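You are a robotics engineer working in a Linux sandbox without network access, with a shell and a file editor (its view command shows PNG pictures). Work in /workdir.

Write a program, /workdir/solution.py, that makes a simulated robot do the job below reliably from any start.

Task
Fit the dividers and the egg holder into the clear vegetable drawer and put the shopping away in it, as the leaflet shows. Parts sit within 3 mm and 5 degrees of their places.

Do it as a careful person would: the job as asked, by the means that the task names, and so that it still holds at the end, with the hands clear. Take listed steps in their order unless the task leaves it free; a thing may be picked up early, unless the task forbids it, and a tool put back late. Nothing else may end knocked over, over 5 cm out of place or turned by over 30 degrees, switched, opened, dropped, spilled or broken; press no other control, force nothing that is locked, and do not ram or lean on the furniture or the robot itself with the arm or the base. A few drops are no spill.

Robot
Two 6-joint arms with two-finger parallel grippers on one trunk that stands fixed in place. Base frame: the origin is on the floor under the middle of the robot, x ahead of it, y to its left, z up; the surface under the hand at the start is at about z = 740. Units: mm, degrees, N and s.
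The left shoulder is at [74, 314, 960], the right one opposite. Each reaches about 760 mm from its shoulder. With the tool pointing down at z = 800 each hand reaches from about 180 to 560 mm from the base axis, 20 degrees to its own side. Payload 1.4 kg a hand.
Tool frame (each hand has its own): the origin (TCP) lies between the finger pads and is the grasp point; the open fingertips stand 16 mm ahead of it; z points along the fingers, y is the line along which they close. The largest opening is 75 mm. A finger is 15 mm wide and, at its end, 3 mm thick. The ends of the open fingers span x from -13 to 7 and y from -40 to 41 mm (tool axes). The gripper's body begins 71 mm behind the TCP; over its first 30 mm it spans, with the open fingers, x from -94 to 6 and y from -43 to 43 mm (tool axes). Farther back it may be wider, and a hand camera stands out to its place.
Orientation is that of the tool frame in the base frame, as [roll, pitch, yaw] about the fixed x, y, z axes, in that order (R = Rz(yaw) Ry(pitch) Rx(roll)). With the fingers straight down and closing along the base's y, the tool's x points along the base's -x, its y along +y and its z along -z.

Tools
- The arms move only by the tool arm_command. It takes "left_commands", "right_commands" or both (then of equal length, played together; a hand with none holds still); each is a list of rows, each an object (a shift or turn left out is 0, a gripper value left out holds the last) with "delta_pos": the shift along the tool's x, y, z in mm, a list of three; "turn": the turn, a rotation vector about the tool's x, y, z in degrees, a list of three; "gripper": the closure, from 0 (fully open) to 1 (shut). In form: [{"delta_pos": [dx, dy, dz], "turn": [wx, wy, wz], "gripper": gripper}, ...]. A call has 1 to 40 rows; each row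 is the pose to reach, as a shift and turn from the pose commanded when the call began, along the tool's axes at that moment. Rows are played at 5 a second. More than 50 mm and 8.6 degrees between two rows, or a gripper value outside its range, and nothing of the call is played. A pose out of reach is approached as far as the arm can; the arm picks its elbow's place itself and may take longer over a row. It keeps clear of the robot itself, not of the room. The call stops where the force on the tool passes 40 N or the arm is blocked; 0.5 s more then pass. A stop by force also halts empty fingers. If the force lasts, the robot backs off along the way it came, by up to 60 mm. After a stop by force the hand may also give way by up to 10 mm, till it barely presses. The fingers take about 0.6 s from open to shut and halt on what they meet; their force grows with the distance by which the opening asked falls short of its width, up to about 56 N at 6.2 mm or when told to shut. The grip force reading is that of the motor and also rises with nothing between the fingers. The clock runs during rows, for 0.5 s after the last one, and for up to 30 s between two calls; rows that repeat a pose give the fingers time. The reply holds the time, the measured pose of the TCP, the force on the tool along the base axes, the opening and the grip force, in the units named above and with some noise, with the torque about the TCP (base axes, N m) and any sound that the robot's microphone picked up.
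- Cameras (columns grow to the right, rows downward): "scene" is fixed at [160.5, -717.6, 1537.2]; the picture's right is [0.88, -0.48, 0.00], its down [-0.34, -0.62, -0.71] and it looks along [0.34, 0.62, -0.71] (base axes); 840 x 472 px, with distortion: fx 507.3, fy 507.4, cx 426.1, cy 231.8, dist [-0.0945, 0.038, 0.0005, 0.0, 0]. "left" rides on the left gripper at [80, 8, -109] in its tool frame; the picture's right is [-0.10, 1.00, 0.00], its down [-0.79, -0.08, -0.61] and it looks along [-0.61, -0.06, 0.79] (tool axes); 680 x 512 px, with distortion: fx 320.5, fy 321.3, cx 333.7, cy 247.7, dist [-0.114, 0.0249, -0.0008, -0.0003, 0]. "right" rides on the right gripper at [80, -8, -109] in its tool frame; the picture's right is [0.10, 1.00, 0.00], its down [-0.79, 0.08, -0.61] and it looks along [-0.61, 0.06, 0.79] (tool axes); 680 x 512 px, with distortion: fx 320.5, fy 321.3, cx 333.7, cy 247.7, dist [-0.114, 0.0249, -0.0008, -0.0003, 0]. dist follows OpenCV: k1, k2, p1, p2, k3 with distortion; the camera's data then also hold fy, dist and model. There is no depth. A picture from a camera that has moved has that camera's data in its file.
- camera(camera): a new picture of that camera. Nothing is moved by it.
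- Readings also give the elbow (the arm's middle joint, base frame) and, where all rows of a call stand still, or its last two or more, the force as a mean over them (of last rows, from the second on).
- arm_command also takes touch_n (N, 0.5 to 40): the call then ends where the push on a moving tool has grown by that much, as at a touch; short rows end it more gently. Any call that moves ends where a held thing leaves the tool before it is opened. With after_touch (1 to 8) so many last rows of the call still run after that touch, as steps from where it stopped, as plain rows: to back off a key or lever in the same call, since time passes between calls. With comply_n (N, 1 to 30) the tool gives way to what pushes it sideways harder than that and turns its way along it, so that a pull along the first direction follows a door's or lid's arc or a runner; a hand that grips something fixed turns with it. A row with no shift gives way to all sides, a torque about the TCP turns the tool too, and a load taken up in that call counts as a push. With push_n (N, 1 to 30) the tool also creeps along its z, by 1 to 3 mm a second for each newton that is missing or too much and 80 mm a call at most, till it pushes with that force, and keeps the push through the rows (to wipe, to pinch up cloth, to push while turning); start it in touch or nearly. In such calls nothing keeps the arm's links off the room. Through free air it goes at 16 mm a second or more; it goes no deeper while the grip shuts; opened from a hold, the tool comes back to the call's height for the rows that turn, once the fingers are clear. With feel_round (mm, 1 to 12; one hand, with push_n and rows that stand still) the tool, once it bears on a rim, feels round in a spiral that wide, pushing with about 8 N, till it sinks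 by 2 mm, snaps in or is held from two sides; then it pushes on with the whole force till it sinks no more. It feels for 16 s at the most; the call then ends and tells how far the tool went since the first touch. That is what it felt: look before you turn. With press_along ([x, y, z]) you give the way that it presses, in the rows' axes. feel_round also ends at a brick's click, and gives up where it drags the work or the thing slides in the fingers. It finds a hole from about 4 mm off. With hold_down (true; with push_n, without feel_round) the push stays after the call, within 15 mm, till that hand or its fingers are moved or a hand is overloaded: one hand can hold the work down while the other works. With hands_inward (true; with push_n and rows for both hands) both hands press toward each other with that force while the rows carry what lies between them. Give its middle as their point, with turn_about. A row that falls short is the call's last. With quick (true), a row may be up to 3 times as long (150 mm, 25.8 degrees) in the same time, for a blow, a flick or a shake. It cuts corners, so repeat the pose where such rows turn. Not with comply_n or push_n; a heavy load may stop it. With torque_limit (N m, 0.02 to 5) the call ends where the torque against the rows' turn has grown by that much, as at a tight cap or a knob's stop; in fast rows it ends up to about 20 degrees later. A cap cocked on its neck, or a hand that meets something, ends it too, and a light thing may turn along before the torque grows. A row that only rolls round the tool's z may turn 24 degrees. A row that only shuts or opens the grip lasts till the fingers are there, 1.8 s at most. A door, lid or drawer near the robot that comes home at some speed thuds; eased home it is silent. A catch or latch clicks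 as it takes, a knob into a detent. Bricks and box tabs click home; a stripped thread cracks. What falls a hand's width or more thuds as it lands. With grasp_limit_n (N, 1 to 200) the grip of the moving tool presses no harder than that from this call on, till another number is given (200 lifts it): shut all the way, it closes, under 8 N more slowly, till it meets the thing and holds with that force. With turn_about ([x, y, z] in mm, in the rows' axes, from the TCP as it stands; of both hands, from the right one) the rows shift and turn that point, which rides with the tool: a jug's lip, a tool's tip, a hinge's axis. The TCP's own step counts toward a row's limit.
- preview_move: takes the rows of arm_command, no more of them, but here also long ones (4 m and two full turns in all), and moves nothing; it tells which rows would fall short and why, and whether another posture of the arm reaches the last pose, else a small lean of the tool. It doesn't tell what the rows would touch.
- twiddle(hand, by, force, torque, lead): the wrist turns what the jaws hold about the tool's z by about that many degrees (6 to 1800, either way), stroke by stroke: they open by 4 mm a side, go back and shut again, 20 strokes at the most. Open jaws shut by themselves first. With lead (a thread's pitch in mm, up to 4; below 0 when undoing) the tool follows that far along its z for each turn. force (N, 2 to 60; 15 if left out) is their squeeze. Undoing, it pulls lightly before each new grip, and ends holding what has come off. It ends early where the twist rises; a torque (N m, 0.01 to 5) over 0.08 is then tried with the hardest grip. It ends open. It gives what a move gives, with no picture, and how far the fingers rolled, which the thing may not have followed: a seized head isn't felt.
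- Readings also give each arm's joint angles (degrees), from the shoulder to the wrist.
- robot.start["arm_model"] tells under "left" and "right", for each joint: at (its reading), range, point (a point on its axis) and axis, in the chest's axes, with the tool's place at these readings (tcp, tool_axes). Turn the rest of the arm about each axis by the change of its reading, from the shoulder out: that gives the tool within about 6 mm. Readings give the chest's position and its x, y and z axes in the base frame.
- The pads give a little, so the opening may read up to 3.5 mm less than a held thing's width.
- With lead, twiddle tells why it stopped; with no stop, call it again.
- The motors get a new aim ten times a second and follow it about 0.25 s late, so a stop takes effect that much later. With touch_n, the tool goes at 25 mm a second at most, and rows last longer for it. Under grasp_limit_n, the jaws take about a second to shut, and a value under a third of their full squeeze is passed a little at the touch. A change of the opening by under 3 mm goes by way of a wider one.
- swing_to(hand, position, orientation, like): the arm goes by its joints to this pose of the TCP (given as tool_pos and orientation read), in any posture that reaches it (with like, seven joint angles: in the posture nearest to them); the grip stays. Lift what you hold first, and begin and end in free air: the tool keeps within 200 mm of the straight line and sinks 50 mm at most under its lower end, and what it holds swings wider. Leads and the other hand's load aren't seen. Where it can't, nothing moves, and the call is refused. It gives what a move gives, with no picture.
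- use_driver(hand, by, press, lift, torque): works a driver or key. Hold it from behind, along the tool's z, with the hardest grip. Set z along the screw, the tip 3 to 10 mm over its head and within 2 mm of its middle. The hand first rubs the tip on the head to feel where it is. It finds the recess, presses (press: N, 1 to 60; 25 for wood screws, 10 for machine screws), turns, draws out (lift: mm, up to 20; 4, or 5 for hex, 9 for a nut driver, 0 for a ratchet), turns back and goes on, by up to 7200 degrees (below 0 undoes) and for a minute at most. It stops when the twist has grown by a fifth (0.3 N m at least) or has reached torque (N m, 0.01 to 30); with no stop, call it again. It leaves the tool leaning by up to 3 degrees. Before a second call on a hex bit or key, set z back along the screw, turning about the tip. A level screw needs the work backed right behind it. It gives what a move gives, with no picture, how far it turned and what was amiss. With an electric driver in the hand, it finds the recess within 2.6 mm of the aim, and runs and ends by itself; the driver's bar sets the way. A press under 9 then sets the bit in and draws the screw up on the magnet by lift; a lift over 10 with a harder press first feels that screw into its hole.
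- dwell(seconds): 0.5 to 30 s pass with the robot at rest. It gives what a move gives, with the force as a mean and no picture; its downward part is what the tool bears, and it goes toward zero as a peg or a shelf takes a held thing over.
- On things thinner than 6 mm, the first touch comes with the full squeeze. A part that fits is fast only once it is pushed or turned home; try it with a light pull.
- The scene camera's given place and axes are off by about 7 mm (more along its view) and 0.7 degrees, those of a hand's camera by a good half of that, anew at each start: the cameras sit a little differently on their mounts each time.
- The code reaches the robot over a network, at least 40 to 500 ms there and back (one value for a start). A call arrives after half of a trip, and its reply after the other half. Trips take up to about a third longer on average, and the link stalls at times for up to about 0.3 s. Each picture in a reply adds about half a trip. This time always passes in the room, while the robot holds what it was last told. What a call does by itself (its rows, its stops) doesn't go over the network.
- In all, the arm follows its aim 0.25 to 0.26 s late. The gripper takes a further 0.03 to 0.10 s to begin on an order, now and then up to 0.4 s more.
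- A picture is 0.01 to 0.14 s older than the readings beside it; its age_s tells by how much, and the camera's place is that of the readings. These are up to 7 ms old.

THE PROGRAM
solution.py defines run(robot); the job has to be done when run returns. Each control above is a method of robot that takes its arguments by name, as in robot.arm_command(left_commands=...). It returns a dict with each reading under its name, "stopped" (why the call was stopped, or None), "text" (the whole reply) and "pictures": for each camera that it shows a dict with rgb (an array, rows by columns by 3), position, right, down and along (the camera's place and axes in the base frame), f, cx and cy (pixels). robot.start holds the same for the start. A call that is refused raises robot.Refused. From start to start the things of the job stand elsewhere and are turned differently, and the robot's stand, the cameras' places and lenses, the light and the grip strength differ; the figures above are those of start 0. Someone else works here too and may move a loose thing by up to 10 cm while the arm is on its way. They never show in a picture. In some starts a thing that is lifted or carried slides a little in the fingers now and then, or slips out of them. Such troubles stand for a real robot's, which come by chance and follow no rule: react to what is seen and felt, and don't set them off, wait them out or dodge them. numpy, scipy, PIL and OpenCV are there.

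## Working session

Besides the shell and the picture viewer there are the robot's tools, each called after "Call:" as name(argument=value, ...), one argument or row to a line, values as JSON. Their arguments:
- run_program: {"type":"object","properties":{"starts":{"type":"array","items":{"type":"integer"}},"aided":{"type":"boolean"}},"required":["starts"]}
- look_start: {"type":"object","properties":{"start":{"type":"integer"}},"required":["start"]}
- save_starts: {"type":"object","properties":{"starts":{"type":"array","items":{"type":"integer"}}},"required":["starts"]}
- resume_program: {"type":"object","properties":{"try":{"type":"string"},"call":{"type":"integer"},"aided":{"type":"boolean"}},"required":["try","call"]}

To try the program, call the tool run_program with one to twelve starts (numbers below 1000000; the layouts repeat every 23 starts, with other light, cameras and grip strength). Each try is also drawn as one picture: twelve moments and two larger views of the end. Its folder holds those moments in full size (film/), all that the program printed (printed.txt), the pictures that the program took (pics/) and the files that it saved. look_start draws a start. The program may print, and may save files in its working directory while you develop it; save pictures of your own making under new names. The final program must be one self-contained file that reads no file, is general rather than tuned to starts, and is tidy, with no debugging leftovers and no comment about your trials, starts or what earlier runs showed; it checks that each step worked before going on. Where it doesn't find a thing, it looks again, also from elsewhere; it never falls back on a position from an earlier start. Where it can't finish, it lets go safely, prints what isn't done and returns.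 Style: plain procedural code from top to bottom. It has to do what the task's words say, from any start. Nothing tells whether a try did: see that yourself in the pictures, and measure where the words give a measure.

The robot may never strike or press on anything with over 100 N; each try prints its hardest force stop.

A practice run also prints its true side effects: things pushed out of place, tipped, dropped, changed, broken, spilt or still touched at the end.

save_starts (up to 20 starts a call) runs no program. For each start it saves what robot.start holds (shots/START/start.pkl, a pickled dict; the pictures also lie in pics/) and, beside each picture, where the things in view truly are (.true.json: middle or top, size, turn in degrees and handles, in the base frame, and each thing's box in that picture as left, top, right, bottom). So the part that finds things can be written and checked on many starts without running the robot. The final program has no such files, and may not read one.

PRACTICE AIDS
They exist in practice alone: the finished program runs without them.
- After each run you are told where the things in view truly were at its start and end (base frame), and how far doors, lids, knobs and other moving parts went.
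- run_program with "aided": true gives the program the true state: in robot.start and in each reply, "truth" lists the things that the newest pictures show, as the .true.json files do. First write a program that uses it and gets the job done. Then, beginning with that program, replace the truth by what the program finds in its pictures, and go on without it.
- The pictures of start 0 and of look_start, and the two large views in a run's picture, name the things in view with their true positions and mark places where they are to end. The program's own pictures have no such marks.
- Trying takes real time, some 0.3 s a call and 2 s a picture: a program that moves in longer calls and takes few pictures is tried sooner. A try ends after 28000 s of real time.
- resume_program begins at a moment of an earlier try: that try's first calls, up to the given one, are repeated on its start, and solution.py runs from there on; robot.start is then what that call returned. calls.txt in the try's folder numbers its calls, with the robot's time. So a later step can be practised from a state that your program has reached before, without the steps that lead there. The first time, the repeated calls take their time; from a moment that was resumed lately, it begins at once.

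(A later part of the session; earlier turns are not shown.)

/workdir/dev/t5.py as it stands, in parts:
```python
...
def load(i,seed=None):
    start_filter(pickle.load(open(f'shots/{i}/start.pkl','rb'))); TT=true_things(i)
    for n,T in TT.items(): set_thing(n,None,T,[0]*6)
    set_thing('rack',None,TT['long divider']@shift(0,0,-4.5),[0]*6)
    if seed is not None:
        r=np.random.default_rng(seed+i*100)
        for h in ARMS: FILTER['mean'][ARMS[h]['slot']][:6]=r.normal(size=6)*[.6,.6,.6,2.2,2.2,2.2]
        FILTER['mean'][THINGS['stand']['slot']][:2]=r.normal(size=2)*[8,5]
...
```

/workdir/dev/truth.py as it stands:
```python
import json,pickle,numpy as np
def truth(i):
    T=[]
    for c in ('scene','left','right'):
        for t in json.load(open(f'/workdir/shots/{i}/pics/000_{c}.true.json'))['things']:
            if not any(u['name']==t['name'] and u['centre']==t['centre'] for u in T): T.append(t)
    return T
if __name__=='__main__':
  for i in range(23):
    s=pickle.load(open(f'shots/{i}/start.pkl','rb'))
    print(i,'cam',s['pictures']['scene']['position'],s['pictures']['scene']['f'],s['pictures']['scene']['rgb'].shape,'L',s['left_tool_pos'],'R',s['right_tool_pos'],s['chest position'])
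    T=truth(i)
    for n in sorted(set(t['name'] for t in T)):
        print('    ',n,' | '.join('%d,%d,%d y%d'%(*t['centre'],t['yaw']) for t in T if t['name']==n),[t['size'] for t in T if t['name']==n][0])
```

```bash
cd /workdir; cat > dev/sum.sh <<'EOF'
#!/bin/bash
# usage: dev/sum.sh 020_start52  -> main events
grep -nE '^>>|SETBACK|AGAIN|GONE|found|   call|^END|not seen|Error|slid to' /workdir/runs/$1*/debug.txt | sed -E 's/ \[[^]]*\] at / at /; s/ grasp \[[^]]*\]//; s/the held thing left the tool/LEFT/' | cut -c1-${2:-170}
EOF
chmod +x dev/sum.sh; ls runs | tail -9; dev/sum.sh 020_start52
```

```text
020_start46
020_start47
020_start48
020_start52
020_start56
020_start59
020_start66
020_start67
020_start68
43:>> long divider to drawer right cost 0.8 at [ 343. -136.] tilt 40 call 35 view 16
64:>> short divider to drawer right cost 0.4 at [ 301. -138.] tilt 30 call 56 view 26
82:>> cross divider 1 to drawer right cost 0.1 at [295.  -3.] tilt 10 call 82 view 34
99:>> cross divider 2 to drawer right cost 0.1 at [ 309. -273.] tilt 15 call 105 view 42
116:>> egg holder to drawer left cost 1.1 at [447. 269.] tilt 30 call 128 view 50
128:>> egg 5 to egg holder left cost 2.7 at [694. 109.] tilt 45 call 147 view 55
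145:>> egg 4 to egg holder left cost 2.6 at [585. 335.] tilt 21 call 165 view 62
157:>> egg 6 to egg holder left cost 7.6 at [715. 252.] tilt 45 call 181 view 67
170:>> egg 1 to egg holder left cost 7.7 at [553. 188.] tilt 21 call 199 view 72
182:>> egg 2 to egg holder left cost 10.5 at [553. 254.] tilt 21 call 217 view 77
195:>> egg 3 to egg holder right cost 10.6 at [476. 120.] tilt 32 call 231 view 82
207:>> mandarin 4 to drawer right cost 3.2 at [ 642. -655.] tilt 50 call 249 view 87
222:>> mandarin 3 to drawer right cost 2.7 at [ 504. -611.] tilt 9 call 267 view 93
235:>> mandarin 1 to drawer right cost 3.2 at [ 557. -415.] tilt 31 call 286 view 98
248:>> mandarin 2 to None right cost 8.0 at [ 764. -544.] tilt 62 call 303 view 103 PINCH [ -0.84 -20.7   60.03   0.    26.55   6.22  15.77] off pad -0.2
253:   call 313 t 761.9 stopped in row 11 (right hand): LEFT; the commanded pose is now the measured one []
254:SETBACK the right arm stopped: stopped in row 11 (right hand): LEFT; the commanded pose is now the measured one
260:  found mandarin 2 [ 741.99 -572.59  739.94] was [ 720.84 -567.96  765.  ]
261:>> mandarin 2 to None right cost 3.8 at [ 742. -573.] tilt 60 call 319 view 107 PINCH [-12.86  -8.33  59.72   0.    27.     4.24  13.85] off pad -2.1
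266:   slid to [ 595.74 -632.8   740.24] opening 49.9
272:  found mandarin 2 [ 597.9  -634.52  740.22] was [ 595.74 -632.8   765.  ]
273:>> mandarin 2 to stopover right cost 1.3 at [ 598. -635.] tilt 40 call 338 view 111
287:>> mandarin 2 to stopover right cost 0.5 at [ 460. -539.] tilt 0 call 353 view 116
301:>> mandarin 2 to stopover right cost 0.6 at [ 500. -400.] tilt 0 call 368 view 121
314:>> mandarin 2 to stopover right cost 0.4 at [ 439. -538.] tilt 0 call 385 view 126
326:>> mandarin 2 to stopover right cost 0.5 at [ 500. -400.] tilt 0 call 401 view 131
338:>> mandarin 2 to stopover right cost 0.5 at [ 441. -540.] tilt 0 call 417 view 136
351:>> rice cake 2 to drawer right cost 2.9 at [ 354. -647.] tilt 10 call 432 view 141
366:>> rice cake 1 to drawer right cost 8.3 at [ 384. -469.] tilt 0 call 448 view 147
379:>> radish 1 to drawer right cost 13.7 at [327. 247.] tilt 35 call 465 view 152
394:>> bottle 1 to drawer right cost 1.9 at [ 648. -458.] tilt 35 call 483 view 158
407:>> bottle 2 to drawer right cost 2.6 at [ 558. -497.] tilt 30 call 499 view 163
424:>> egg 3 to stopover left cost 21.5 at [575.  -3.] tilt 27 call 527 view 172 PINCH [-13.52  -0.82  27.4    0.    31.    -1.52   7.57] off pad -8.0
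429:SETBACK the fingers met something on their way to the egg 3
441:  found egg 3 [566.08  -5.03 753.14] was [575.71  -2.82 765.  ]
442:>> egg 1 to stopover left cost 16.4 at [473. -47.] tilt 3 call 548 view 178 PINCH [-63.43  -3.01   1.53   0.    31.     0.37  10.18] off pad -5.8
454:>> egg 1 to egg holder left cost 10.0 at [552. 254.] tilt 19 call 567 view 183
471:SETBACK no way to take it was found
472:SETBACK no way to take it was found
473:SETBACK no way to take it was found
474:SETBACK no way to take it was found
475:SETBACK no way to take it was found
476:SETBACK no way to take it was found
477:SETBACK no way to take it was found
478:SETBACK no way to take it was found
479:SETBACK no way to take it was found
480:END {'egg holder': np.False_, 'mandarin 2': np.False_} {'long divider': [42.1, -0.0, 3.5, 90.0, 0.1], 'short divider': [78.9, -51.6, 0.5, 0.6, 2.5], 'cross divider 1'
```

```bash
cd /workdir; cat dev/src/20_shapes.py | sed -n 1,235p
```

```text
# ---------------------------------------------------------------- what the things look like
# A thing's frame lies in the middle of its underside, x along its length and z up.
# The drawer's x points away from its handle.

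TABLE_Z = 740.0

# Ranges of log brightness, red against blue, and green, each relative to the table's wood.
COLOURS = {
    'clear': [(-0.3, 1.0), (-0.75, -0.3), (-0.08, 0.08)],
    'green': [(-0.4, 1.2), (-0.8, -0.25), (0.13, 0.45)],
    'white': [(0.3, 1.6), (-0.75, -0.4), (-0.08, 0.06)],
    'paper': [(0.4, 1.7), (-0.7, -0.3), (-0.05, 0.08)],
    'shell': [(-0.3, 0.9), (-0.12, 0.3), (-0.05, 0.07)],
    'lit shell': [(0.3, 0.9), (-0.12, 0.25), (-0.05, 0.07)],
    'orange': [(-0.6, 0.9), (0.55, 2.8), (0.0, 0.9)],
    'peel': [(-1.0, 0.9), (0.2, 2.8), (-0.2, 0.9)],
    'cream': [(0.0, 1.6), (-0.55, -0.12), (-0.02, 0.2)],
    'pale': [(0.55, 1.6), (-0.55, -0.2), (0.0, 0.1)],
    'leaf': [(0.2, 1.4), (-0.35, 0.1), (0.11, 0.3)],
    'pulp': [(-0.2, 0.85), (-0.45, -0.15), (-0.04, 0.06)],
    'blue': [(-0.5, 0.8), (-2.0, -0.9), (-0.15, 0.12)],
    'bottle': [(-0.5, 1.5), (-2.0, -0.3), (-0.15, 0.12)],
    'label': [(-0.4, 0.9), (-0.45, 0.2), (-0.7, -0.12)],
    'wrapper': [(-0.4, 1.6), (-0.55, 0.2), (-0.7, 0.2)],
    'dark': [(-2.0, -0.15), (-0.8, -0.1), (-0.12, 0.06)],
}
COLOUR = {name: k for k, name in enumerate(COLOURS)}
COLOUR_RANGE = np.array(list(COLOURS.values()), np.float32)
COLOUR_SOFT = np.array([0.2, 0.08, 0.035], np.float32)


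def edge_rows(points, first, second, colour, one_sided=False, radius=0.0):
    """Edge samples: the point, the normals of the two faces that meet there, the colour, whether
    the edge counts only while its first face is turned to the camera, and how it is rounded."""
    points, first, second = (a.reshape(-1, 3) for a in np.broadcast_arrays(points, first, second))
    return np.c_[points - radius * (first + second), first, second,
                 np.tile([COLOUR[colour], one_sided, radius], (len(points), 1))]


def box_edges(half, centre, colour, radii=(0, 0, 0), keep=lambda first, second: True, one_sided=False):
    """Edges of a box. radii: of its lower, upright and upper edges; keep chooses by the faces' normals."""
    half, faces, rows = np.array(half, float), [Y, -Y, X, -X, Z, -Z], []
    for k, first in enumerate(faces):
        for second in faces[k // 2 * 2 + 2:]:
            if keep(first, second):
                along = np.cross(first, second) * half
                count = int(np.ceil(norm(along) / 1.7))
                steps = (np.arange(count)[:, None] + 0.5) / count * 2 - 1
                points = centre + (first + second) * half + steps * along
                rows.append(edge_rows(points, first, second, colour, one_sided, radii[int(second[2]) + 1]))
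    return np.vstack(rows)


def skin_edges(rings, colour):
    """Edges of a mesh given as a stack of rings that run anticlockwise about the stack's way."""
    beside = np.roll(rings, -1, 1)
    face = unit(np.cross(beside[1:] - rings[:-1], rings[1:] - beside[:-1]))
    return np.vstack([edge_rows((rings[1:] + rings[:-1]) / 2, np.roll(face, 1, 1), face, colour),
                      edge_rows((rings + beside)[1:-1] / 2, face[:-1], face[1:], colour)])


def lathe(profile, count=28, squareness=2.0):
    """Rings about z from a profile of (radius, z), with long stretches divided."""
    profile = np.array(profile, float)
    parts = [np.linspace(a, b, int(abs(b[1] - a[1]) / 5) + 1, endpoint=False)
             for a, b in zip(profile, profile[1:])]
    radius, z = np.vstack(parts + [profile[-1]]).T
    angle = np.arange(count) * 2 * np.pi / count
    ring = np.c_[np.cos(angle), np.sin(angle)]
    ring /= (abs(ring) ** squareness).sum(1, keepdims=True) ** (1 / squareness)
    return np.dstack([radius[:, None, None] * ring, np.tile(z[:, None], count)])


def oval(radius, half_height, squareness, taper=0.0):
    """Profile of a superellipse that stands on z = 0 and narrows upward by taper."""
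    angle = np.linspace(-np.pi / 2, np.pi / 2, 19)
    out, up = np.cos(angle), np.sin(angle)
    scale = (abs(out) ** squareness + abs(up) ** squareness) ** (-1 / squareness)
    return np.c_[radius * out * scale * (1 - taper * up * scale), half_height * (1 + up * scale)]


def tray_edges(half_length, half_width, top, sheet, holes, hole_radius, colour):
    """A sheet with round holes that stands on a leg along each long side."""
    rows = [box_edges((half_length, half_width, sheet / 2), (0, 0, top - sheet / 2), colour,
                      keep=lambda first, second: second[2] > 0 or first[1] == 0),
            box_edges((half_length, half_width, top / 2), (0, 0, top / 2), colour,
                      keep=lambda first, second: second[2] <= 0 and first[1] != 0, one_sided=True)]
    ring = spin(Z, np.arange(0, 360, 12.0))[:, :3, 0]
    for x, y in holes:
        rows.append(edge_rows((x, y, top) + hole_radius * ring, Z, -ring, colour))
        rows.append(edge_rows((x, y, top - sheet) + hole_radius * ring, -Z, -ring, colour))
    return np.vstack(rows)


def solid(half, centre, corner=0.0, rounding=0.0):
    """A box with rounded corners (seen from above) and rounded top and bottom edges."""
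    return [*centre, *half, corner, rounding]


def solid_distance(solids, points):
    """Signed distance from points, given relative to each solid's middle."""
    corner, rounding = solids[..., 6], solids[..., 7]
    beyond = abs(points) - solids[..., 3:6]

    def rounded(a, b, radius):
        a, b = a + radius, b + radius
        return np.hypot(np.maximum(a, 0), np.maximum(b, 0)) + np.minimum(np.maximum(a, b), 0) - radius

    return rounded(rounded(beyond[..., 0], beyond[..., 1], corner), beyond[..., 2], rounding)


def kind_of(edges, solids, spots, period=0, rough=0.2):
    """spots: points on it with the colour that they show, the first one on its z axis.
    period: the turn about z after which it looks the same (0: it is round).
    rough: how far its true outline may lie from the edges."""
    edges, solids = np.vstack(edges), np.array(solids, float)
    spots = np.array([(*point, COLOUR[colour]) for point, colour in spots], float)
    around = solids[0, :2] + (solids[0, 3:5] + 15) * np.delete(np.stack(grid([-1, 0, 1], [-1, 0, 1]), -1), 4, 0)
    return dict(edges=edges, solids=solids, period=period, rough=rough, size=norm(edges[:, :2]).max(), spots=spots,
                around=np.c_[around, np.tile(spots[0, 2:], (8, 1))])


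def divider_kind(length, ribs=()):
    solids = [solid((length / 2, 2, 35), (0, 0, 35))] + [solid((5.6, 3, 30), (x, 5 * side, 30)) for x, side in ribs]
    spots = [((x * length, 0, 55), 'green') for x in (0, -0.4, -0.2, 0.2, 0.4)]
    return kind_of([box_edges((length / 2 - 0.4, 1.9, 34.8), (0, 0, 35), 'green')], solids, spots, 360 if ribs else 180)


def drawer_kind():
    handle = ((5.6, 79.4, 8.6), (-126, 0, 73.8))
    edges = [box_edges((119.7, 190, 42.2), (0, 0, 42.2), 'clear', (2.2, 5.4, 0)), box_edges(*handle, 'white', (0.5, 0.5, 0.5))]
    solids = [solid((120, 190, 1.5), (0, 0, 1.5)), solid(*handle)]
    for side in (1, -1):
        solids += [solid((1.5, 190, 42.5), (118.5 * side, 0, 42.5)), solid((120, 1.5, 42.5), (0, 188.5 * side, 42.5)),
                   solid((5.6, 3, 33.5), (LONG_SLOT, 184 * side, 33.5)),
                   solid((3, 5.6, 33.5), (-114, CROSS_SLOT * side, 33.5))]
    solids.append(solid((3, 5.6, 33.5), (114, SHORT_SLOT, 33.5)))
    spots = [((x, y, 20), 'clear') for x, y in zip(*grid([0, -100, 100], [0, -165, 165]))]
    return kind_of(edges, solids, spots, 360)


def holder_kind():
    tab = ((19.5, 1.7, 14), (0, 0, 35.3))
    edges = [tray_edges(71.2, 53, 21.5, 0.8, HOLDER_HOLES, 18, 'white'),
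             box_edges(*tab, 'white', keep=lambda first, second: second[2] >= 0)]
    spots = [((x, y, 22), 'white') for x, y in zip(*grid([0, -64, -30, 30, 64], [0]))]
    spots += [((x, y, 22), 'white') for x, y in zip(*grid([-23, 23], [-45, 45]))]
    return kind_of(edges, [solid((71, 53, 11), (0, 0, 11)), solid(*tab)], spots, 180)


def carton_kind():
    spots = [((x, y, 22), 'pulp') for x, y in [(0, 0), *zip(*grid([-90, -33, 33, 90], [-54, 0, 54]))]]
    return kind_of([tray_edges(98.1, 62, 21.2, 1.3, CARTON_HOLES, 18.1, 'pulp')], [solid((98, 62, 11), (0, 0, 11))], spots, 180)


def leaflet_kind():
    """A board that leans back from its lower edge, which is the frame's y axis."""
    tipped = spin(Y, 30.0)
    edges = box_edges((1, 210, 150), (1, 0, 155), 'paper')
    edges = edges[edges[:, 2] < 160]
    edges[:, :9] = (edges[:, :9].reshape(-1, 3) @ tipped[:3, :3].T).reshape(-1, 9)
    steps = [solid((12, 210, 13), tipped[:3, 2] * up + 8 * X) for up in span(13, 340, 28)]
    spots = [(tipped[:3, 2] * up + y * Y, 'paper') for y, up in zip(*grid([0, -203, 203], [6, 90]))]
    return kind_of([edges], [solid((95, 210, 2), (95, 0, 2))] + steps, spots, 360)


def round_kind(profile, colour, solids, spots, rough):
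    return kind_of([skin_edges(lathe(profile), colour)], solids, spots, 0, rough)


def lying(rings, height):
    """Rings about z laid along x at a height."""
    return rings[..., [2, 0, 1]] + height * Z


LONG_SLOT, SHORT_SLOT, CROSS_SLOT = 42.0, -51.0, 62.5
HOLDER_HOLES = list(zip(*grid([-47, 0, 47], [-27, 27])))
CARTON_HOLES = list(zip(*grid([-66, 0, 66], [-33, 33])))
BOTTLE = [(0, 0), (14, 0), (19.2, 3), (19.2, 47.6), (13, 63.5), (13, 69)]
CAP = [(13, 68), (13, 72.3), (0, 72.3)]
RADISH = [(0, -89.2), (12.3, -86.3), (18.3, -74.8), (23.7, -50), (25.8, -19), (26.2, 14), (25.1, 48), (22.5, 69),
          (17.9, 80.6), (7.6, 84.4), (6.6, 89.2), (0, 89.2)]
CAKE = [(0, -61.9), (11.9, -61.4), (19, -57.4), (24.2, -48), (25, -30), (25, 30), (24.2, 48), (19, 57.4), (11.9, 61.4), (0, 61.9)]
RACK_FLOOR = 4.5
RACK_PLACES = {'long divider': (0, 0), 'short divider': (0, 42), 'cross divider 1': (135, 42), 'cross divider 2': (-135, 42)}

KINDS = {
    'drawer': drawer_kind(),
    'long divider': divider_kind(370, [(CROSS_SLOT, 1), (-CROSS_SLOT, 1), (SHORT_SLOT, -1)]),
    'short divider': divider_kind(69),
    'cross divider': divider_kind(153),
    'egg holder': holder_kind(),
    'carton': carton_kind(),
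    'leaflet': leaflet_kind(),
    'egg': round_kind(oval(21.1, 26.4, 2.13, 0.165) + (0, 1.6), 'shell', [solid((21.5, 21.5, 27), (0, 0, 27), 21.5, 21.5)],
                      [((0, 0, 36), 'lit shell'), ((0, 0, 46), 'lit shell')], 0.3),
    'mandarin': round_kind(oval(25.7, 18.5, 3.3, 0.03) + (0, 2.1), 'peel', [solid((26.3, 26.3, 20), (0, 0, 20), 26.3, 14)],
                           [((x, y, 25), 'orange') for x, y in [(0, 0), *zip(*grid([-12, 12], [-12, 12]))]], 0.9),
    'bottle': kind_of([skin_edges(lathe(BOTTLE), 'bottle'), skin_edges(lathe(CAP), 'bottle')],
                      [solid((19.5, 19.5, 26), (0, 0, 26), 19.5, 2), solid((14, 14, 10), (0, 0, 62), 14, 1)],
                      [((0, 0, 72), 'blue'), ((0, 0, 55), 'bottle'), ((0, 0, 30), 'bottle')]),
    'rice cake': kind_of([skin_edges(lying(lathe(CAKE, 28, 3.2) * (1, 0.68, 1), 18.6), 'cream')],
                         [solid((62, 25, 18), (0, 0, 18), 18, 12)],
                         [((0, 0, 26), 'wrapper')] + [((x, y, 26), 'pale') for x, y in zip(*grid([-44, 44], [-8, 8]))]
                         + [((x, y, 34), 'label') for x, y in zip(*grid([-6, 6], [-12, 12]))], 180, 0.6),
    'radish': kind_of([skin_edges(lying(lathe(RADISH), 24.8), 'cream')], [solid((90, 26, 25), (0, 0, 25), 25, 25)],
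                      [((x, 0, 30), 'pale') for x in (0, -70, -35, 30)] + [((72, 0, 30), 'leaf')], 360, 0.8),
}


def sort_of(name):
    """Things of one kind are told apart by a number after its name."""
    return name.rstrip(' 123456')


def rack_kind():
    """The rack is known by the dividers that stand in it; its frame lies under the long one."""
    edges, spots = [], []
    for name, (x, y) in RACK_PLACES.items():
        kind = KINDS[sort_of(name)]
        edges.append(kind['edges'][kind['edges'][:, 2] > 25] + np.r_[x, y, RACK_FLOOR, np.zeros(9)])
        spots += [(spot[:3] + (x, y, RACK_FLOOR), 'green') for spot in kind['spots']]
    return kind_of(edges, [solid((220, 35, 10), (0, 21, 10))], spots, 360)


KINDS['rack'] = rack_kind()

# A finger, by tool z: where its far edge is (tool x) and how thick it is.
FINGER = np.array([(-66, -98, 23), (-54, -98, 23), (-50, -80, 22), (-42, -62, 19), (-30, -43, 14.5), (-20, -36.5, 10.3),
                   (-10, -30.2, 6.3), (0, -23.9, 4.45), (8, -18.2, 3.1), (16, -10.9, 1.5)], float)
FINGER_NEAR = 6.5
PAD = 1.3


def finger_corners(z):
```

```bash
cd /workdir; sed -n '116,127p;207,247p;407,470p' runs/020_start52/debug.txt | cut -c1-210; tail -1 runs/020_start52/debug.txt | cut -c1-1500; ls runs/020_start52 | head -20
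```

```text
>> egg holder to drawer left cost 1.1 [1.1 0.  0. ] at [447. 269.] grasp [ 3.73 -0.   44.46] tilt 30 call 128 view 50
  v50 l: drar=0.74/0.8/117
  v51 l: drar=0.62/0.9/107 !ric1=0.40/0.1/9
   at grasp, miss [ 0.03 -2.03  0.75  0.12  0.04 -0.11] opening 27.4
   gripped 3.2 miss [-0.45 -1.62  0.91  0.07  0.04 -0.02]
  v52 l: drar=0.64/1.3/77 eggr=0.61/1.3/270
   slid [-1.33  0.12 -0.01 -0.18  0.23  0.29] doubt [0.37 0.31 0.31 0.18 0.19 0.18] cost 0.0 ['left'] True
  v53 l: drar=0.64/1.4/123 eggr=0.72/1.4/152
   stage 22 off [ 0.84 -0.7  -2.64  0.84 -0.96 -2.83] doubt [0.4  0.26 0.29 0.14 0.21 0.16] True
   at release, miss [-0.51 -0.95 -1.47 -0.02 -0.12  0.12]
  v54 l: drar=0.72/1.5/119
   ends [-0.74 -0.26  1.16  0.03 -0.33  0.03] in drawer [-37.76 126.01   4.16] True
>> mandarin 4 to drawer right cost 3.2 [2.1 0.5 0.2] at [ 642. -655.] grasp [-2.14  1.83 25.76] tilt 50 call 249 view 87
  v87 r: 
  v88 r: 
   at grasp, miss [-1.99  0.08 -1.21 -0.09  0.07 -0.16] opening 68.0
   gripped 50.6 miss [-1.24  0.07 -0.38  0.12 -0.18  0.19]
  strays {'mandarin 4': np.float64(0.55)}
  v89 r: drar=0.64/2.4/163 man4=0.73/2.3/34
   slid [-4.17  0.05 13.46 -0.03  0.06  0.01] doubt [2.62 2.22 0.91 3.86 4.63 1.  ] cost 0.9 ['right'] True
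  v90 r: drar=0.60/2.1/180 man4=0.70/0.8/37
   slid [-0.56  0.07  1.   -0.06  1.89  0.02] doubt [2.31 1.89 0.73 2.99 3.63 0.91] cost 0.2 ['right'] True
  v91 r: drar=0.53/1.4/30
   stage 22 off [-1.99  0.27 -2.44 -1.99  0.05 -1.91] doubt [2.42 1.96 0.89 3.04 3.68 0.92] False
   at release, miss [ 1.11  0.06  0.04  0.02  0.21 -0.02]
  v92 r: drar=0.59/2.7/171
   ends [-3.19  1.39 -1.39  0.45 -0.26 -0.01] in drawer [-74.43  26.2    1.61] True
>> mandarin 3 to drawer right cost 2.7 [1.1 0.1 0.4] at [ 504. -611.] grasp [ 1.56  0.97 28.15] tilt 9 call 267 view 93
  strays {'rice cake 1': np.float64(0.43), 'rice cake 2': np.float64(0.5), 'mandarin 3': np.float64(0.27)}
  v93 r: 
  v94 r: 
   at grasp, miss [-0.43 -1.27  1.95  0.38 -0.15  0.08] opening 74.5
   gripped 49.1 miss [-0.51 -1.19  5.03  0.4  -0.02 -0.14]
  v95 r: drar=0.77/1.6/155 man3=0.61/2.4/23 !egg4=0.25/0.3/8
   slid [-2.84 -0.05  0.69  0.03 -0.69  0.01] doubt [1.12 0.9  1.19 1.89 2.21 0.65] cost 2.7 ['right'] True
  v96 r: drar=0.63/2.0/134 man3=0.62/0.7/17
   stage 22 off [-1.11  0.33 -0.06 -1.11  0.17  0.29] doubt [1.11 0.88 1.09 1.95 2.27 0.66] True
   at release, miss [-0.93  0.67 -0.15  0.   -0.09 -0.25]
  v97 r: drar=0.74/2.6/147
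   ends [ 0.09  2.67 -0.16 -6.11  1.57  0.  ] in drawer [ -2.02 -30.     2.84] True
>> mandarin 1 to drawer right cost 3.2 [2.5 0.  0.5] at [ 557. -415.] grasp [-4.24 -3.93 31.88] tilt 31 call 286 view 98
  v98 r: drar=0.70/4.4/230 !rad1=0.37/0.5/39
  v99 r: drar=0.68/2.9/182
   at grasp, miss [-0.69 -1.01 -0.29  0.2  -0.17 -0.36] opening 75.1
   gripped 50.6 miss [-0.5   0.89  2.11 -0.16 -0.32 -0.37]
  strays {'mandarin 4': np.float64(0.34)}
  v100 r: drar=0.57/1.4/176 !rad1=0.41/0.4/52 man1=0.79/0.9/35
   slid [-0.18 -0.05  0.71  0.06 -1.86  0.01] doubt [1.29 1.42 0.87 1.82 1.57 0.66] cost 0.8 ['right'] True
  v101 r: drar=0.59/1.9/128 man1=0.61/0.8/30
   stage 22 off [ 2.06 -0.69  0.14  2.06 -0.92 -0.19] doubt [1.23 1.36 0.81 1.67 1.45 0.66] True
   at release, miss [-2.02 -0.26 -1.35  0.31  0.01  0.1 ]
  v102 r: drar=0.59/1.2/160 !rad1=0.37/1.1/54
   ends [ 2.42 -0.58  0.27  3.75  0.63 -0.01] in drawer [-2.12 29.7   3.27] True
>> bottle 2 to drawer right cost 2.6 [1.1 0.  0.3] at [ 558. -497.] grasp [-4.45  1.62 46.2 ] tilt 30 call 499 view 163
  v163 r: drar=0.80/2.2/61
  v164 r: drar=0.79/2.8/66
   at grasp, miss [-1.8  -0.81 -1.41 -0.11 -0.14 -0.05] opening 62.5
   gripped 37.4 miss [ 2.53  0.48  0.97  0.07  0.2  -0.01]
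  v165 r: drar=0.66/1.9/92 bot2=0.51/0.5/44
   slid [ 0.17 -0.02 -0.34  0.15 -0.77 -0.05] doubt [0.89 0.43 0.42 0.64 1.54 0.58] cost 2.8 ['right'] True
  v166 r: drar=0.79/0.5/67 bot2=0.52/0.6/23
   stage 22 off [-1.58  0.78 -0.73 -1.58  0.83 -0.3 ] doubt [1.05 0.5  0.36 0.62 1.48 0.58] True
   at release, miss [ 1.03 -0.43 -1.34 -0.11  0.25  0.05]
  v167 r: drar=0.75/0.8/96
   ends [-0.38  0.42  0.64  0.07  0.13 -0.02] in drawer [  85.05 -146.66    3.64] True
  v168 l: 
  v169 l: 
  strays {'cross divider 1': np.float64(0.49)}
  v170 r: 
  v171 r: 
>> egg 3 to stopover left cost 21.5 [0.4] at [575.  -3.] grasp [-4.68  1.21 37.02] tilt 27 call 527 view 172 PINCH [-13.52  -0.82  27.4    0.    31.    -1.52   7.57] off pad -8.0
  v172 l: drar=0.76/2.1/111 !shor=0.41/0.5/17
  strays {'egg holder': np.float64(0.52)}
  v173 l: drar=0.73/1.5/98 !shor=0.26/1.3/16 !bot1=0.39/0.7/13 !bot2=0.39/1.0/11
   at grasp, miss [-21.53  -8.55  -8.73   1.4   -3.35  -0.61] opening 52.6
SETBACK the fingers met something on their way to the egg 3
  v174 l: !eggr=0.10/0.3/16
  strays {'egg 4': np.float64(0.44), 'egg 5': np.float64(0.44)}
  v175 l: !eggr=0.17/1.3/55 !egg6=0.31/0.3/19
  strays {'egg 1': np.float64(0.47), 'egg 6': np.float64(0.11)}
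  v176 r: !eggr=0.23/2.2/50 !cro1=0.25/0.5/9 !shor=0.39/0.2/13 !bot1=0.39/0.8/8
  v177 r: !eggr=0.20/2.3/53
egg 3 0.00(522,2,172) 0.62(569,-3,172) 0.00(476,8,172) 0.62(516,-50,172) 0.69(562,-56,172)
  v174 l: 
  v175 l: !eggr=0.22/1.6/38
  v176 r: !cro1=0.23/0.4/9 !shor=0.34/0.4/13 !bot1=0.40/0.6/8
  v177 r: 
  found egg 3 [566.08  -5.03 753.14] was [575.71  -2.82 765.  ]
>> egg 1 to stopover left cost 16.4 [0.8] at [473. -47.] grasp [ 0.52  0.15 41.17] tilt 3 call 548 view 178 PINCH [-63.43  -3.01   1.53   0.    31.     0.37  10.18] off pad -5.8
  v178 l: drar=0.83/2.9/324 !eggr=0.33/3.2/39
  v179 l: drar=0.83/3.1/306 !eggr=0.12/0.9/27
   at grasp, miss [-0.04  0.45 -2.64  0.01  0.26  0.14] opening 52.9
   gripped 41.4 miss [ 2.09  0.02  1.11 -0.33  0.33 -0.16]
  v180 l: egg1=0.63/0.6/31
   slid [-0.36 -0.03 -0.65 -0.01 -0.58  0.  ] doubt [0.63 0.75 0.98 1.68 1.03 0.56] cost 0.0 ['left'] True
  v181 l: egg1=0.69/0.4/31
   stage 22 off [ 0.79 -0.4   1.97  0.79 -0.34  1.63] doubt [0.82 0.77 0.9  1.61 0.99 0.57] True
   at release, miss [-0.31  1.5  -1.25 -0.27 -0.39  0.01]
  v182 l: 
   ends [ 0.31 -0.13 -0.32 -0.54 -1.22 -0.  ] in drawer [-40.29 404.75  11.24] False
>> egg 1 to egg holder left cost 10.0 [6.5 0.8 0. ] at [552. 254.] grasp [ 5.97  4.47 38.  ] tilt 19 call 567 view 183
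  v183 l: drar=0.87/0.6/59
  strays {'leaflet': np.float64(0.27)}
  v184 l: drar=0.69/2.6/56
   at grasp, miss [ 4.24 -0.73  0.73 -0.39  0.63  0.09] opening 55.4
   gripped 41.0 miss [ 3.38 -1.14  0.89 -0.19  0.43  0.  ]
  v185 l: drar=0.84/2.8/330 egg1=0.73/1.7/32
   slid [-0.12 -0.18 -0.42 -0.01  0.43  0.1 ] doubt [0.73 0.73 0.75 1.6  1.42 0.72] cost 3.3 ['left'] True
  v186 l: drar=0.80/1.1/277 egg1=0.55/1.7/22
   stage 22 off [ 0.48 -0.48  0.96  0.48 -0.45  0.75] doubt [0.83 0.83 0.69 1.64 1.47 0.72] True
   at release, miss [ 2.02  0.01 -0.05 -0.34  0.3   0.21]
  v187 l: drar=0.82/1.7/310 !rad1=0.39/0.5/11
   ends [-0.91 -0.83 -0.77 -3.1   3.9  -0.  ] in drawer [-81.91  96.64  14.1 ] True
  v188 l: 
  v189 l: 
  v190 r: 
  v191 r: !shor=0.35/1.3/15
END {'egg holder': np.False_, 'mandarin 2': np.False_} {'long divider': [42.1, -0.0, 3.5, 90.0, 0.1], 'short divider': [78.9, -51.6, 0.5, 0.6, 2.5], 'cross divider 1': [-37.9, -62.5, -0.1, -0.2, 0.2], 'cross divider 2': [-38.7, 63.3, 3.0, 0.1, 0.2], 'egg holder': [-36.4, 123.3, 3.8, 179.2, 0.2], 'radish 1': [79.5, 74.4, 4.3, -89.7, 3.5], 'rice cake 1': [-37.3, -94.8, 3.6, 0.1, 0.3], 'rice cake 2': [-38.4, -153.4, 3.6, 180.0, 0.3], 'bottle 1': [85.5, -91.7, 3.5, 39.9, 0.3], 'bottle 2': [86.0, -146.9, 3.3, 10.1, 0.1], 'mandarin 1': [0.2, 29.8, 3.4, 29.9, 4.7], 'mandarin 2': [-0.7, -271.7, 0.3, -172.1, 5.8], 'mandarin 3': [0.7, -31.5, 3.1, -110.2, 3.9], 'mandarin 4': [-68.8, 17.3, 3.3, 153.7, 4.0], 'egg 1': [-82.7, 96.6, 14.1, 129.2, 3.8], 'egg 2': [-82.5, 151.5, 13.9, 129.2, 1.8], 'egg 3': [8.5, 149.6, 13.6, -179.5, 1.7], 'egg 4': [-34.8, 146.4, 14.7, -60.6, 9.4], 'egg 5': [-39.1, 100.8, 15.6, -70.9, 14.9], 'egg 6': [12.8, 94.8, 14.4, 9.2, 7.8]}
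calls.txt
debug.txt
film
film.png
log.pkl
pics
printed.txt
solution.py
```

```bash
cd /workdir; python3 - <<'EOF'
import pickle
L=pickle.load(open('/workdir/runs/020_start48/log.pkl','rb'))
t=L['views'][60]['truth']
print(type(t), len(t))
for x in t[:20]: print(str(x)[:230])
EOF
cat dev/lib.py | head -60
```

```text
<class 'list'> 16
{'name': 'vegetable drawer', 'centre': [522.0, -78.0, 782.0], 'size': [380.0, 252.0, 85.0], 'yaw': -92.0, 'tilt': 0, 'foot_top_z': [740.0, 825.0]}
{'name': 'long divider', 'centre': [570.0, -81.0, 779.0], 'size': [370.0, 16.0, 70.0], 'yaw': -92.0, 'tilt': 0, 'foot_top_z': [744.0, 814.0]}
{'name': 'cross divider', 'centre': [310.0, 35.0, 780.0], 'size': [153.0, 4.0, 70.0], 'yaw': -90.0, 'tilt': 0, 'foot_top_z': [745.0, 815.0]}
{'name': 'cross divider', 'centre': [310.0, -235.0, 780.0], 'size': [153.0, 4.0, 70.0], 'yaw': -90.0, 'tilt': 0, 'foot_top_z': [745.0, 815.0]}
{'name': 'short divider', 'centre': [609.0, -133.0, 852.0], 'size': [69.0, 4.0, 70.0], 'yaw': 179.0, 'tilt': 0, 'foot_top_z': [817.0, 887.0]}
{'name': 'egg holder', 'centre': [425.0, 209.0, 765.0], 'size': [106.0, 142.0, 50.0], 'yaw': -1.0, 'tilt': 0, 'foot_top_z': [740.0, 790.0]}
{'name': 'brown egg', 'centre': [552.0, 174.0, 779.0], 'size': [43.0, 43.0, 55.0], 'yaw': -90.0, 'tilt': 0, 'foot_top_z': [751.0, 806.0]}
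{'name': 'brown egg', 'centre': [400.0, 363.0, 768.0], 'size': [43.0, 43.0, 55.0], 'yaw': 54.0, 'tilt': 0, 'foot_top_z': [740.0, 795.0]}
{'name': 'brown egg', 'centre': [585.0, 399.0, 768.0], 'size': [43.0, 43.0, 55.0], 'yaw': -164.0, 'tilt': 0, 'foot_top_z': [740.0, 795.0]}
{'name': 'brown egg', 'centre': [695.0, 201.0, 768.0], 'size': [43.0, 43.0, 55.0], 'yaw': 64.0, 'tilt': 0, 'foot_top_z': [740.0, 795.0]}
{'name': 'brown egg', 'centre': [552.0, 305.0, 778.0], 'size': [43.0, 43.0, 55.0], 'yaw': 103.0, 'tilt': 5, 'foot_top_z': [748.0, 808.0]}
{'name': 'brown egg', 'centre': [508.0, 380.0, 768.0], 'size': [43.0, 43.0, 55.0], 'yaw': 82.0, 'tilt': 0, 'foot_top_z': [740.0, 795.0]}
{'name': 'mandarin', 'centre': [738.0, -346.0, 760.0], 'size': [53.0, 52.0, 40.0], 'yaw': -151.0, 'tilt': 0, 'foot_top_z': [740.0, 780.0]}
{'name': 'mandarin', 'centre': [733.0, -466.0, 760.0], 'size': [53.0, 52.0, 40.0], 'yaw': 142.0, 'tilt': 0, 'foot_top_z': [740.0, 780.0]}
{'name': 'mandarin', 'centre': [500.0, -388.0, 760.0], 'size': [53.0, 52.0, 40.0], 'yaw': 89.0, 'tilt': 0, 'foot_top_z': [740.0, 780.0]}
{'name': 'mandarin', 'centre': [575.0, -404.0, 760.0], 'size': [53.0, 52.0, 40.0], 'yaw': -94.0, 'tilt': 0, 'foot_top_z': [740.0, 780.0]}
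import glob,pickle,sys,time,os
sys.path.insert(0,'/workdir/dev')
__OFFLINE__=1
for f in sorted(glob.glob('/workdir/dev/src/*.py')): exec(compile(open(f).read(),f,'exec'))
exec(open('/workdir/dev/debug.py').read())
np.set_printoptions(suppress=True,precision=2,linewidth=200)
from truth import truth
def true_things(i):
    out={};n={}
    for t in truth(i%23):
        nm={'vegetable drawer':'drawer','brown egg':'egg'}.get(t['name'],t['name']); c=t['centre']
        if nm not in KINDS: continue
        yaw=t['yaw']+{'drawer':90,'egg holder':90}.get(nm,180 if 'divider' in nm else 0)
        T=shift(c[0],c[1],t['foot_top_z'][0])@spin(Z,float(yaw))
        if nm=='drawer': T=T@shift(6,0,0)
        if nm in('egg','mandarin','cross divider'): n[nm]=n.get(nm,0)+1; nm+=' %d'%n[nm]
        out[nm]=T
    return out
def set_arms(e):
    for h in SIDE:
        c=e['cmd'][h]; T=shift(*c[0]); T[:3,:3]=c[1]; ARMS[h]['aim']=T; take_reading(h,read_pose(e['state'],h)); ARMS[h]['opening']=e['state'][h+'_grip_width']
def draw(view,fits,s=1.0,mask=True):
    im=(255*(view['picture']['rgb'][:,:,::-1]/255.)**.7).astype(np.uint8)
    if mask: im[view['masked']]=(im[view['masked']]*.7+[40,0,0]).astype(np.uint8)
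    im=cv2.resize(im,None,fx=s,fy=s,interpolation=cv2.INTER_CUBIC); txt=[]
    for n,f in fits.items():
        edges,outward,at,normal,scale,offset,close,rate=f['DEBUG']
        P=at+normal*(rate@f['change'])[:,None]
        for p,c in zip(P,close.max(1)):
            cv2.circle(im,tuple((((p+.5)*s-.5)*8).astype(int).tolist()),int(7),(0,255,0) if c>.3 else (0,0,255),-1,16,3)
        txt.append(('%s %.2f'%(n[:9],f['support']),P.mean(0)*s,f.get('good',1)))
    flip=view['camera']!='scene camera'
    if flip: im=np.ascontiguousarray(im[::-1,::-1])
    for t,p,g in txt:
        if flip: p=np.array(im.shape[1::-1])-p
        cv2.putText(im,t,(int(p[0])-30,int(p[1])),0,.4,(0,255,255) if g else (255,0,255),1,16)
    return im
def sheet(ims,cols=3,name='a'):
    h=max(i.shape[0] for i in ims); w=min(i.shape[1] for i in ims)
    ims=[cv2.resize(i,(w,int(i.shape[0]*w/i.shape[1])),interpolation=cv2.INTER_AREA) for i in ims]; h=max(i.shape[0] for i in ims)
    ims=[cv2.copyMakeBorder(i,0,h-i.shape[0],0,0,0) for i in ims]
    while len(ims)%cols: ims.append(ims[0]*0)
    cv2.imwrite(f'/workdir/view/{name}.png',np.vstack([np.hstack(ims[k:k+cols]) for k in range(0,len(ims),cols)]))
```

```bash
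cd /workdir; cat > dev/trace.py <<'EOF'
# python3 dev/trace.py RUN 'egg holder' -> true positions (drawer frame) when they change
import pickle,glob,sys,numpy as np
def trace(run,name,out=True):
    L=pickle.load(open(glob.glob('/workdir/runs/%s*'%run)[0]+'/log.pkl','rb')); D=None; last=None; res=[]
    for k,v in enumerate(L['views']):
        t=v['truth'] or []
        for x in t:
            if x['name']=='vegetable drawer': D=x
        if D is None: continue
        a=np.radians(D['yaw']+90); R=np.array([[np.cos(a),np.sin(a)],[-np.sin(a),np.cos(a)]])
        for x in t:
            if x['name']==name:
                p=R@(np.array(x['centre'][:2])-D['centre'][:2])-(6,0); s=(round(p[0],1),round(p[1],1),x['foot_top_z'][0],(x['yaw']-D['yaw']-90+90)%180-90,x['tilt'])
                if s!=last and s[2]<746 and abs(s[1])<190: res.append('v%d(%.0f,%.0f,y%.0f)'%(k,s[0],s[1],s[3]))
                last=s
    return res
if __name__=='__main__':
    for r in sys.argv[1].split(','): print(r,' '.join(trace(r,sys.argv[2])))
EOF
python3 dev/trace.py 020_start46,020_start47,020_start48,020_start52,020_start56,020_start59,020_start66,020_start67,020_start68 'egg holder'; for s in 48 67; do dev/sum.sh 020_start$s 130| grep -v SETBACK.no.way | head -24; done
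```

```text
020_start46 v57(-38,125,y-90) v67(-37,126,y-90) v81(-37,125,y-90)
020_start47 v90(-37,125,y-90)
020_start48 v83(-38,126,y-90) v88(-38,125,y-90) v109(-39,125,y-90) v110(-39,126,y-90) v113(-37,131,y-89) v114(-37,132,y-89) v115(-39,131,y-88)
020_start52 v54(-37,126,y-90) v61(-35,124,y-90) v66(-36,125,y-90) v71(-34,124,y-90) v157(-36,124,y-89) v174(-37,122,y89) v180(-37,123,y89)
020_start56 v57(-38,124,y-90) v120(-37,124,y-90) v157(-38,124,y-90) v165(-37,124,y-90) v187(-37,125,y-90)
020_start59 v62(-38,126,y-90) v68(-38,125,y-90) v141(-37,124,y-90)
020_start66 v55(-36,126,y-90) v60(-38,126,y-90) v82(-38,126,y-90)
020_start67 v58(-37,127,y-90) v64(-38,126,y-90) v91(-36,122,y88)
020_start68 v62(-38,126,y-90) v110(-37,127,y-90)
42:>> egg 2 to stopover left cost 4.0 at [692. 104.] tilt 43 call 35 view 16 PINCH [ 20.91 -16.39  40.51   0.    30.98   3.12  12.
45:SETBACK the egg 2 is not where it was
51:  found egg 2 [692.96 103.67 739.3 ] was [692.38 103.68 765.  ]
52:>> egg 2 to stopover left cost 4.2 at [693. 104.] tilt 42 call 45 view 20 PINCH [ 19.88 -16.59  39.44   0.    30.91   3.29  12.
55:SETBACK the egg 2 is not where it was
61:  found egg 2 [692.04 103.7  739.64] was [692.58 103.83 765.  ]
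62:>> egg 2 to stopover left cost 4.2 at [692. 104.] tilt 43 call 54 view 24 PINCH [ 22.67 -16.9   39.8    0.    30.99   3.15  12.
65:SETBACK the egg 2 is not where it was
71:  found egg 2 [692.47 103.7  739.49] was [692.42 103.7  765.  ]
72:>> egg 2 to stopover left cost 4.2 at [692. 104.] tilt 43 call 63 view 28 PINCH [ 21.84 -16.4   39.96   0.    31.     3.4   12.
75:SETBACK the egg 2 is not where it was
81:  found egg 2 [693.02 103.76 739.39] was [692.94 103.74 765.  ]
82:>> egg 2 to stopover left cost 4.2 at [693. 104.] tilt 43 call 72 view 32 PINCH [ 21.02 -15.52  40.4    0.    31.     3.66  13.
86:SETBACK the egg 2 is not where it was
92:  found egg 2 [692.07 103.84 739.73] was [692.18 104.1  765.  ]
93:>> egg 2 to stopover left cost 4.1 at [692. 104.] tilt 42 call 81 view 36 PINCH [ 21.39 -16.68  39.52   0.    30.94   2.88  12.
96:SETBACK the egg 2 is not where it was
102:  found egg 2 [692.44 103.84 739.56] was [692.43 103.86 765.  ]
103:>> egg 2 to stopover left cost 4.5 at [692. 104.] tilt 41 call 90 view 40 PINCH [ 19.12 -23.49  34.84   0.    28.11   1.02  10
116:>> long divider to drawer right cost 1.3 at [ 351. -101.] tilt 40 call 107 view 45
137:>> short divider to drawer right cost 0.4 at [ 308. -101.] tilt 30 call 131 view 55
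154:>> cross divider 1 to drawer right cost 0.1 at [310.  35.] tilt 10 call 156 view 63
171:>> cross divider 2 to drawer right cost 0.2 at [ 307. -236.] tilt 20 call 177 view 71
189:>> egg holder to drawer left cost 0.7 at [424. 207.] tilt 15 call 197 view 79
43:>> long divider to drawer left cost 6.9 at [359.  55.] tilt 30 call 35 view 16
64:>> short divider to drawer right cost 7.9 at [317.  57.] tilt 45 call 56 view 26
83:>> cross divider 2 to drawer left cost 0.1 at [311. -78.] tilt 10 call 76 view 35
102:>> cross divider 1 to drawer left cost 0.3 at [325. 192.] tilt 25 call 99 view 44
121:>> egg holder to drawer left cost 0.5 at [435. 531.] tilt 5 call 121 view 53
135:>> egg 6 to egg holder left cost 2.3 at [693. 463.] tilt 45 call 139 view 59
150:>> egg 4 to egg holder left cost 5.3 at [687. 315.] tilt 40 call 156 view 65
162:>> egg 5 to egg holder left cost 2.8 at [609. 534.] tilt 31 call 174 view 70
176:>> egg 2 to egg holder left cost 7.3 at [616. 442.] tilt 12 call 190 view 76
188:>> egg 1 to egg holder left cost 9.4 at [548. 311.] tilt 21 call 209 view 81
202:>> egg 3 to egg holder left cost 11.3 at [444. 350.] tilt 28 call 224 view 87
215:>> mandarin 3 to drawer right cost 3.1 at [ 729. -315.] tilt 50 call 238 view 92
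231:>> mandarin 2 to drawer right cost 6.2 at [ 660. -195.] tilt 50 call 258 view 98
243:>> mandarin 4 to drawer left cost 3.4 at [ 275. -221.] tilt 31 call 274 view 103
256:>> mandarin 1 to drawer right cost 12.7 at [ 579. -241.] tilt 24 call 294 view 108
268:>> rice cake 2 to drawer right cost 3.6 at [ 463. -193.] tilt 20 call 313 view 113
281:>> rice cake 1 to drawer right cost 9.3 at [ 415. -306.] tilt 10 call 330 view 118
293:>> radish 1 to drawer left cost 13.5 at [317. 410.] tilt 15 call 347 view 123
305:>> bottle 2 to drawer right cost 4.2 at [ 524. -405.] tilt 40 call 365 view 128
317:>> bottle 1 to drawer right cost 4.3 at [ 435. -442.] tilt 40 call 382 view 133
345:END {'egg holder': np.False_} {'long divider': [41.9, -1.0, 1.2, 90.0, 0.1], 'short divider': [82.4, -52.7, 2.4, 1.1, 1.2], 'c
```

```bash
cd /workdir; sed -n '188,214p' runs/020_start67/debug.txt | cut -c1-190; dev/sum.sh 020_start48 150| grep -v SETBACK.no.way | sed -n '25,50p'; python3 dev/replay.py 020_start67 90,91 2 nomask
```

```text
>> egg 1 to egg holder left cost 9.4 [6.  0.3 0. ] at [548. 311.] grasp [ 3.28  7.3  37.73] tilt 21 call 209 view 81
  v81 l: drar=0.86/1.0/126
  v82 l: drar=0.82/3.7/133
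   at grasp, miss [ 0.77 -1.08 -0.42  0.01  0.09  0.09] opening 58.1
   gripped 41.8 miss [ 0.79 -1.07  1.16  0.11 -0.02 -0.03]
  v83 l: drar=0.80/1.8/199 egg1=0.75/2.3/35
   slid [ 0.08  0.25 -0.68 -0.2   1.75 -0.06] doubt [0.6  0.82 0.65 1.85 1.15 0.62] cost 5.4 ['left'] True
  v84 l: drar=0.74/2.5/174 egg1=0.72/1.3/20
   stage 22 off [ 0.64  1.61 -1.57  0.64  1.65 -1.7 ] doubt [0.69 0.99 0.59 1.92 1.19 0.63] True
  v85 l: drar=0.76/3.1/171 egg1=0.83/1.1/19
   stage 22 off [-1.    0.17 -0.39 -1.    0.2  -0.31] doubt [0.75 1.13 0.57 1.98 1.23 0.63] True
   at release, miss [ 0.77  0.08 -0.11  0.07 -0.04  0.02]
  v86 l: drar=0.75/1.4/196
   ends [-0.34 -0.67 -0.56 -2.69  1.49  0.  ] in drawer [-84.23 153.1   14.78] True
>> egg 3 to egg holder left cost 11.3 [5.7 0.  2. ] at [444. 350.] grasp [-7.35 -0.95 34.49] tilt 28 call 224 view 87
  v87 l: drar=0.83/0.7/88
  strays {'cross divider 2': np.float64(0.5)}
  v88 l: drar=0.82/1.1/73
   at grasp, miss [ 0.15  0.07  0.06 -0.06  0.08 -0.14] opening 65.8
   gripped 42.0 miss [1.6  1.54 1.27 0.21 0.14 0.08]
  v89 l: drar=0.83/1.5/77 egg3=0.69/3.3/34
   slid [ 1.12  0.37 -0.32 -0.26  1.75 -0.09] doubt [1.05 0.52 0.56 0.65 2.38 0.77] cost 7.9 ['left'] True
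  v90 l: drar=0.69/0.2/74 egg3=0.67/2.3/35
   stage 22 off [-1.32  0.56 -1.53 -1.31  0.36 -0.81] doubt [0.9  0.45 0.48 0.61 2.25 0.75] True
   at release, miss [ 1.77 -1.59  0.48  0.01  0.31  0.25]
  v91 l: drar=0.74/2.8/90 !eggr=0.27/0.9/45
   ends [ 0.85 -0.63 -0.34 -1.02 -3.22 -0.  ] in drawer [ 11.97 148.24  14.78] True
201:>> egg 5 to egg holder left cost 2.1 at [696. 196.] tilt 40 call 215 view 84
213:>> egg 3 to egg holder left cost 1.3 at [587. 396.] tilt 20 call 231 view 89
225:>> egg 1 to egg holder left cost 5.2 at [551. 170.] tilt 6 call 246 view 94
230:   call 256 t 634.8 stopped in row 9 (left hand): LEFT; the commanded pose is now the measured one []
231:SETBACK the left arm stopped: stopped in row 9 (left hand): LEFT; the commanded pose is now the measured one
238:  found egg 1 [546.32 170.71 750.03] was [553.86 170.12 765.  ]
239:>> egg 1 to egg holder left cost 5.5 at [546. 171.] tilt 8 call 260 view 98
246:SETBACK the fingers did not close on the egg 1
253:  found egg 1 [550.47 169.18 750.08] was [553.81 175.99 765.  ]
254:>> egg 1 to egg holder left cost 4.3 at [550. 169.] tilt 15 call 273 view 102
257:SETBACK the egg 1 is not where it was
266:  found egg 1 [549.62 168.14 750.79] was [550.43 169.19 765.  ]
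267:>> egg 1 to egg holder left cost 3.6 at [550. 168.] tilt 15 call 282 view 106
276:AGAIN the egg 1 does not go down
282:AGAIN the egg 1 does not go down
288:SETBACK the egg 1 does not go down
292:AGAIN there is no room to put the egg 1 down
293:AGAIN there is no room to put the egg 1 down
294:SETBACK there is no room to put the egg 1 down
295:AGAIN there is no room to put the egg 1 down
296:AGAIN there is no room to put the egg 1 down
297:SETBACK there is no room to put the egg 1 down
298:AGAIN there is no room to put the egg 1 down
299:AGAIN there is no room to put the egg 1 down
300:SETBACK there is no room to put the egg 1 down
301:AGAIN there is no room to put the egg 1 down
  v90 l: leat=0.71/0.3/18 drar=0.69/0.2/74 lonr=0.64/0.3/42 carn=0.71/1.6/220 eggr=0.68/0.4/57 cro2=0.71/2.6/30 shor=0.81/2.1/21 egg1=0.86/0.3/12 egg2=0.85/0.6/17 egg3=0.67/2.3/35 egg4=0.89/0.5/40 egg5=0.87/0.5/29 egg6=0.85/0.5/31
  v91 l: leat=0.80/1.5/27 drar=0.74/2.8/90 lonr=0.72/0.5/82 carn=0.74/1.1/221 !eggr=0.27/0.9/45 cro1=0.64/0.1/10 cro2=0.77/0.6/36 shor=0.73/0.7/20 egg2=0.78/2.6/12 egg3=0.85/4.0/34 egg4=0.82/3.9/36 egg5=0.90/3.5/32 egg6=0.83/0.8/39
```

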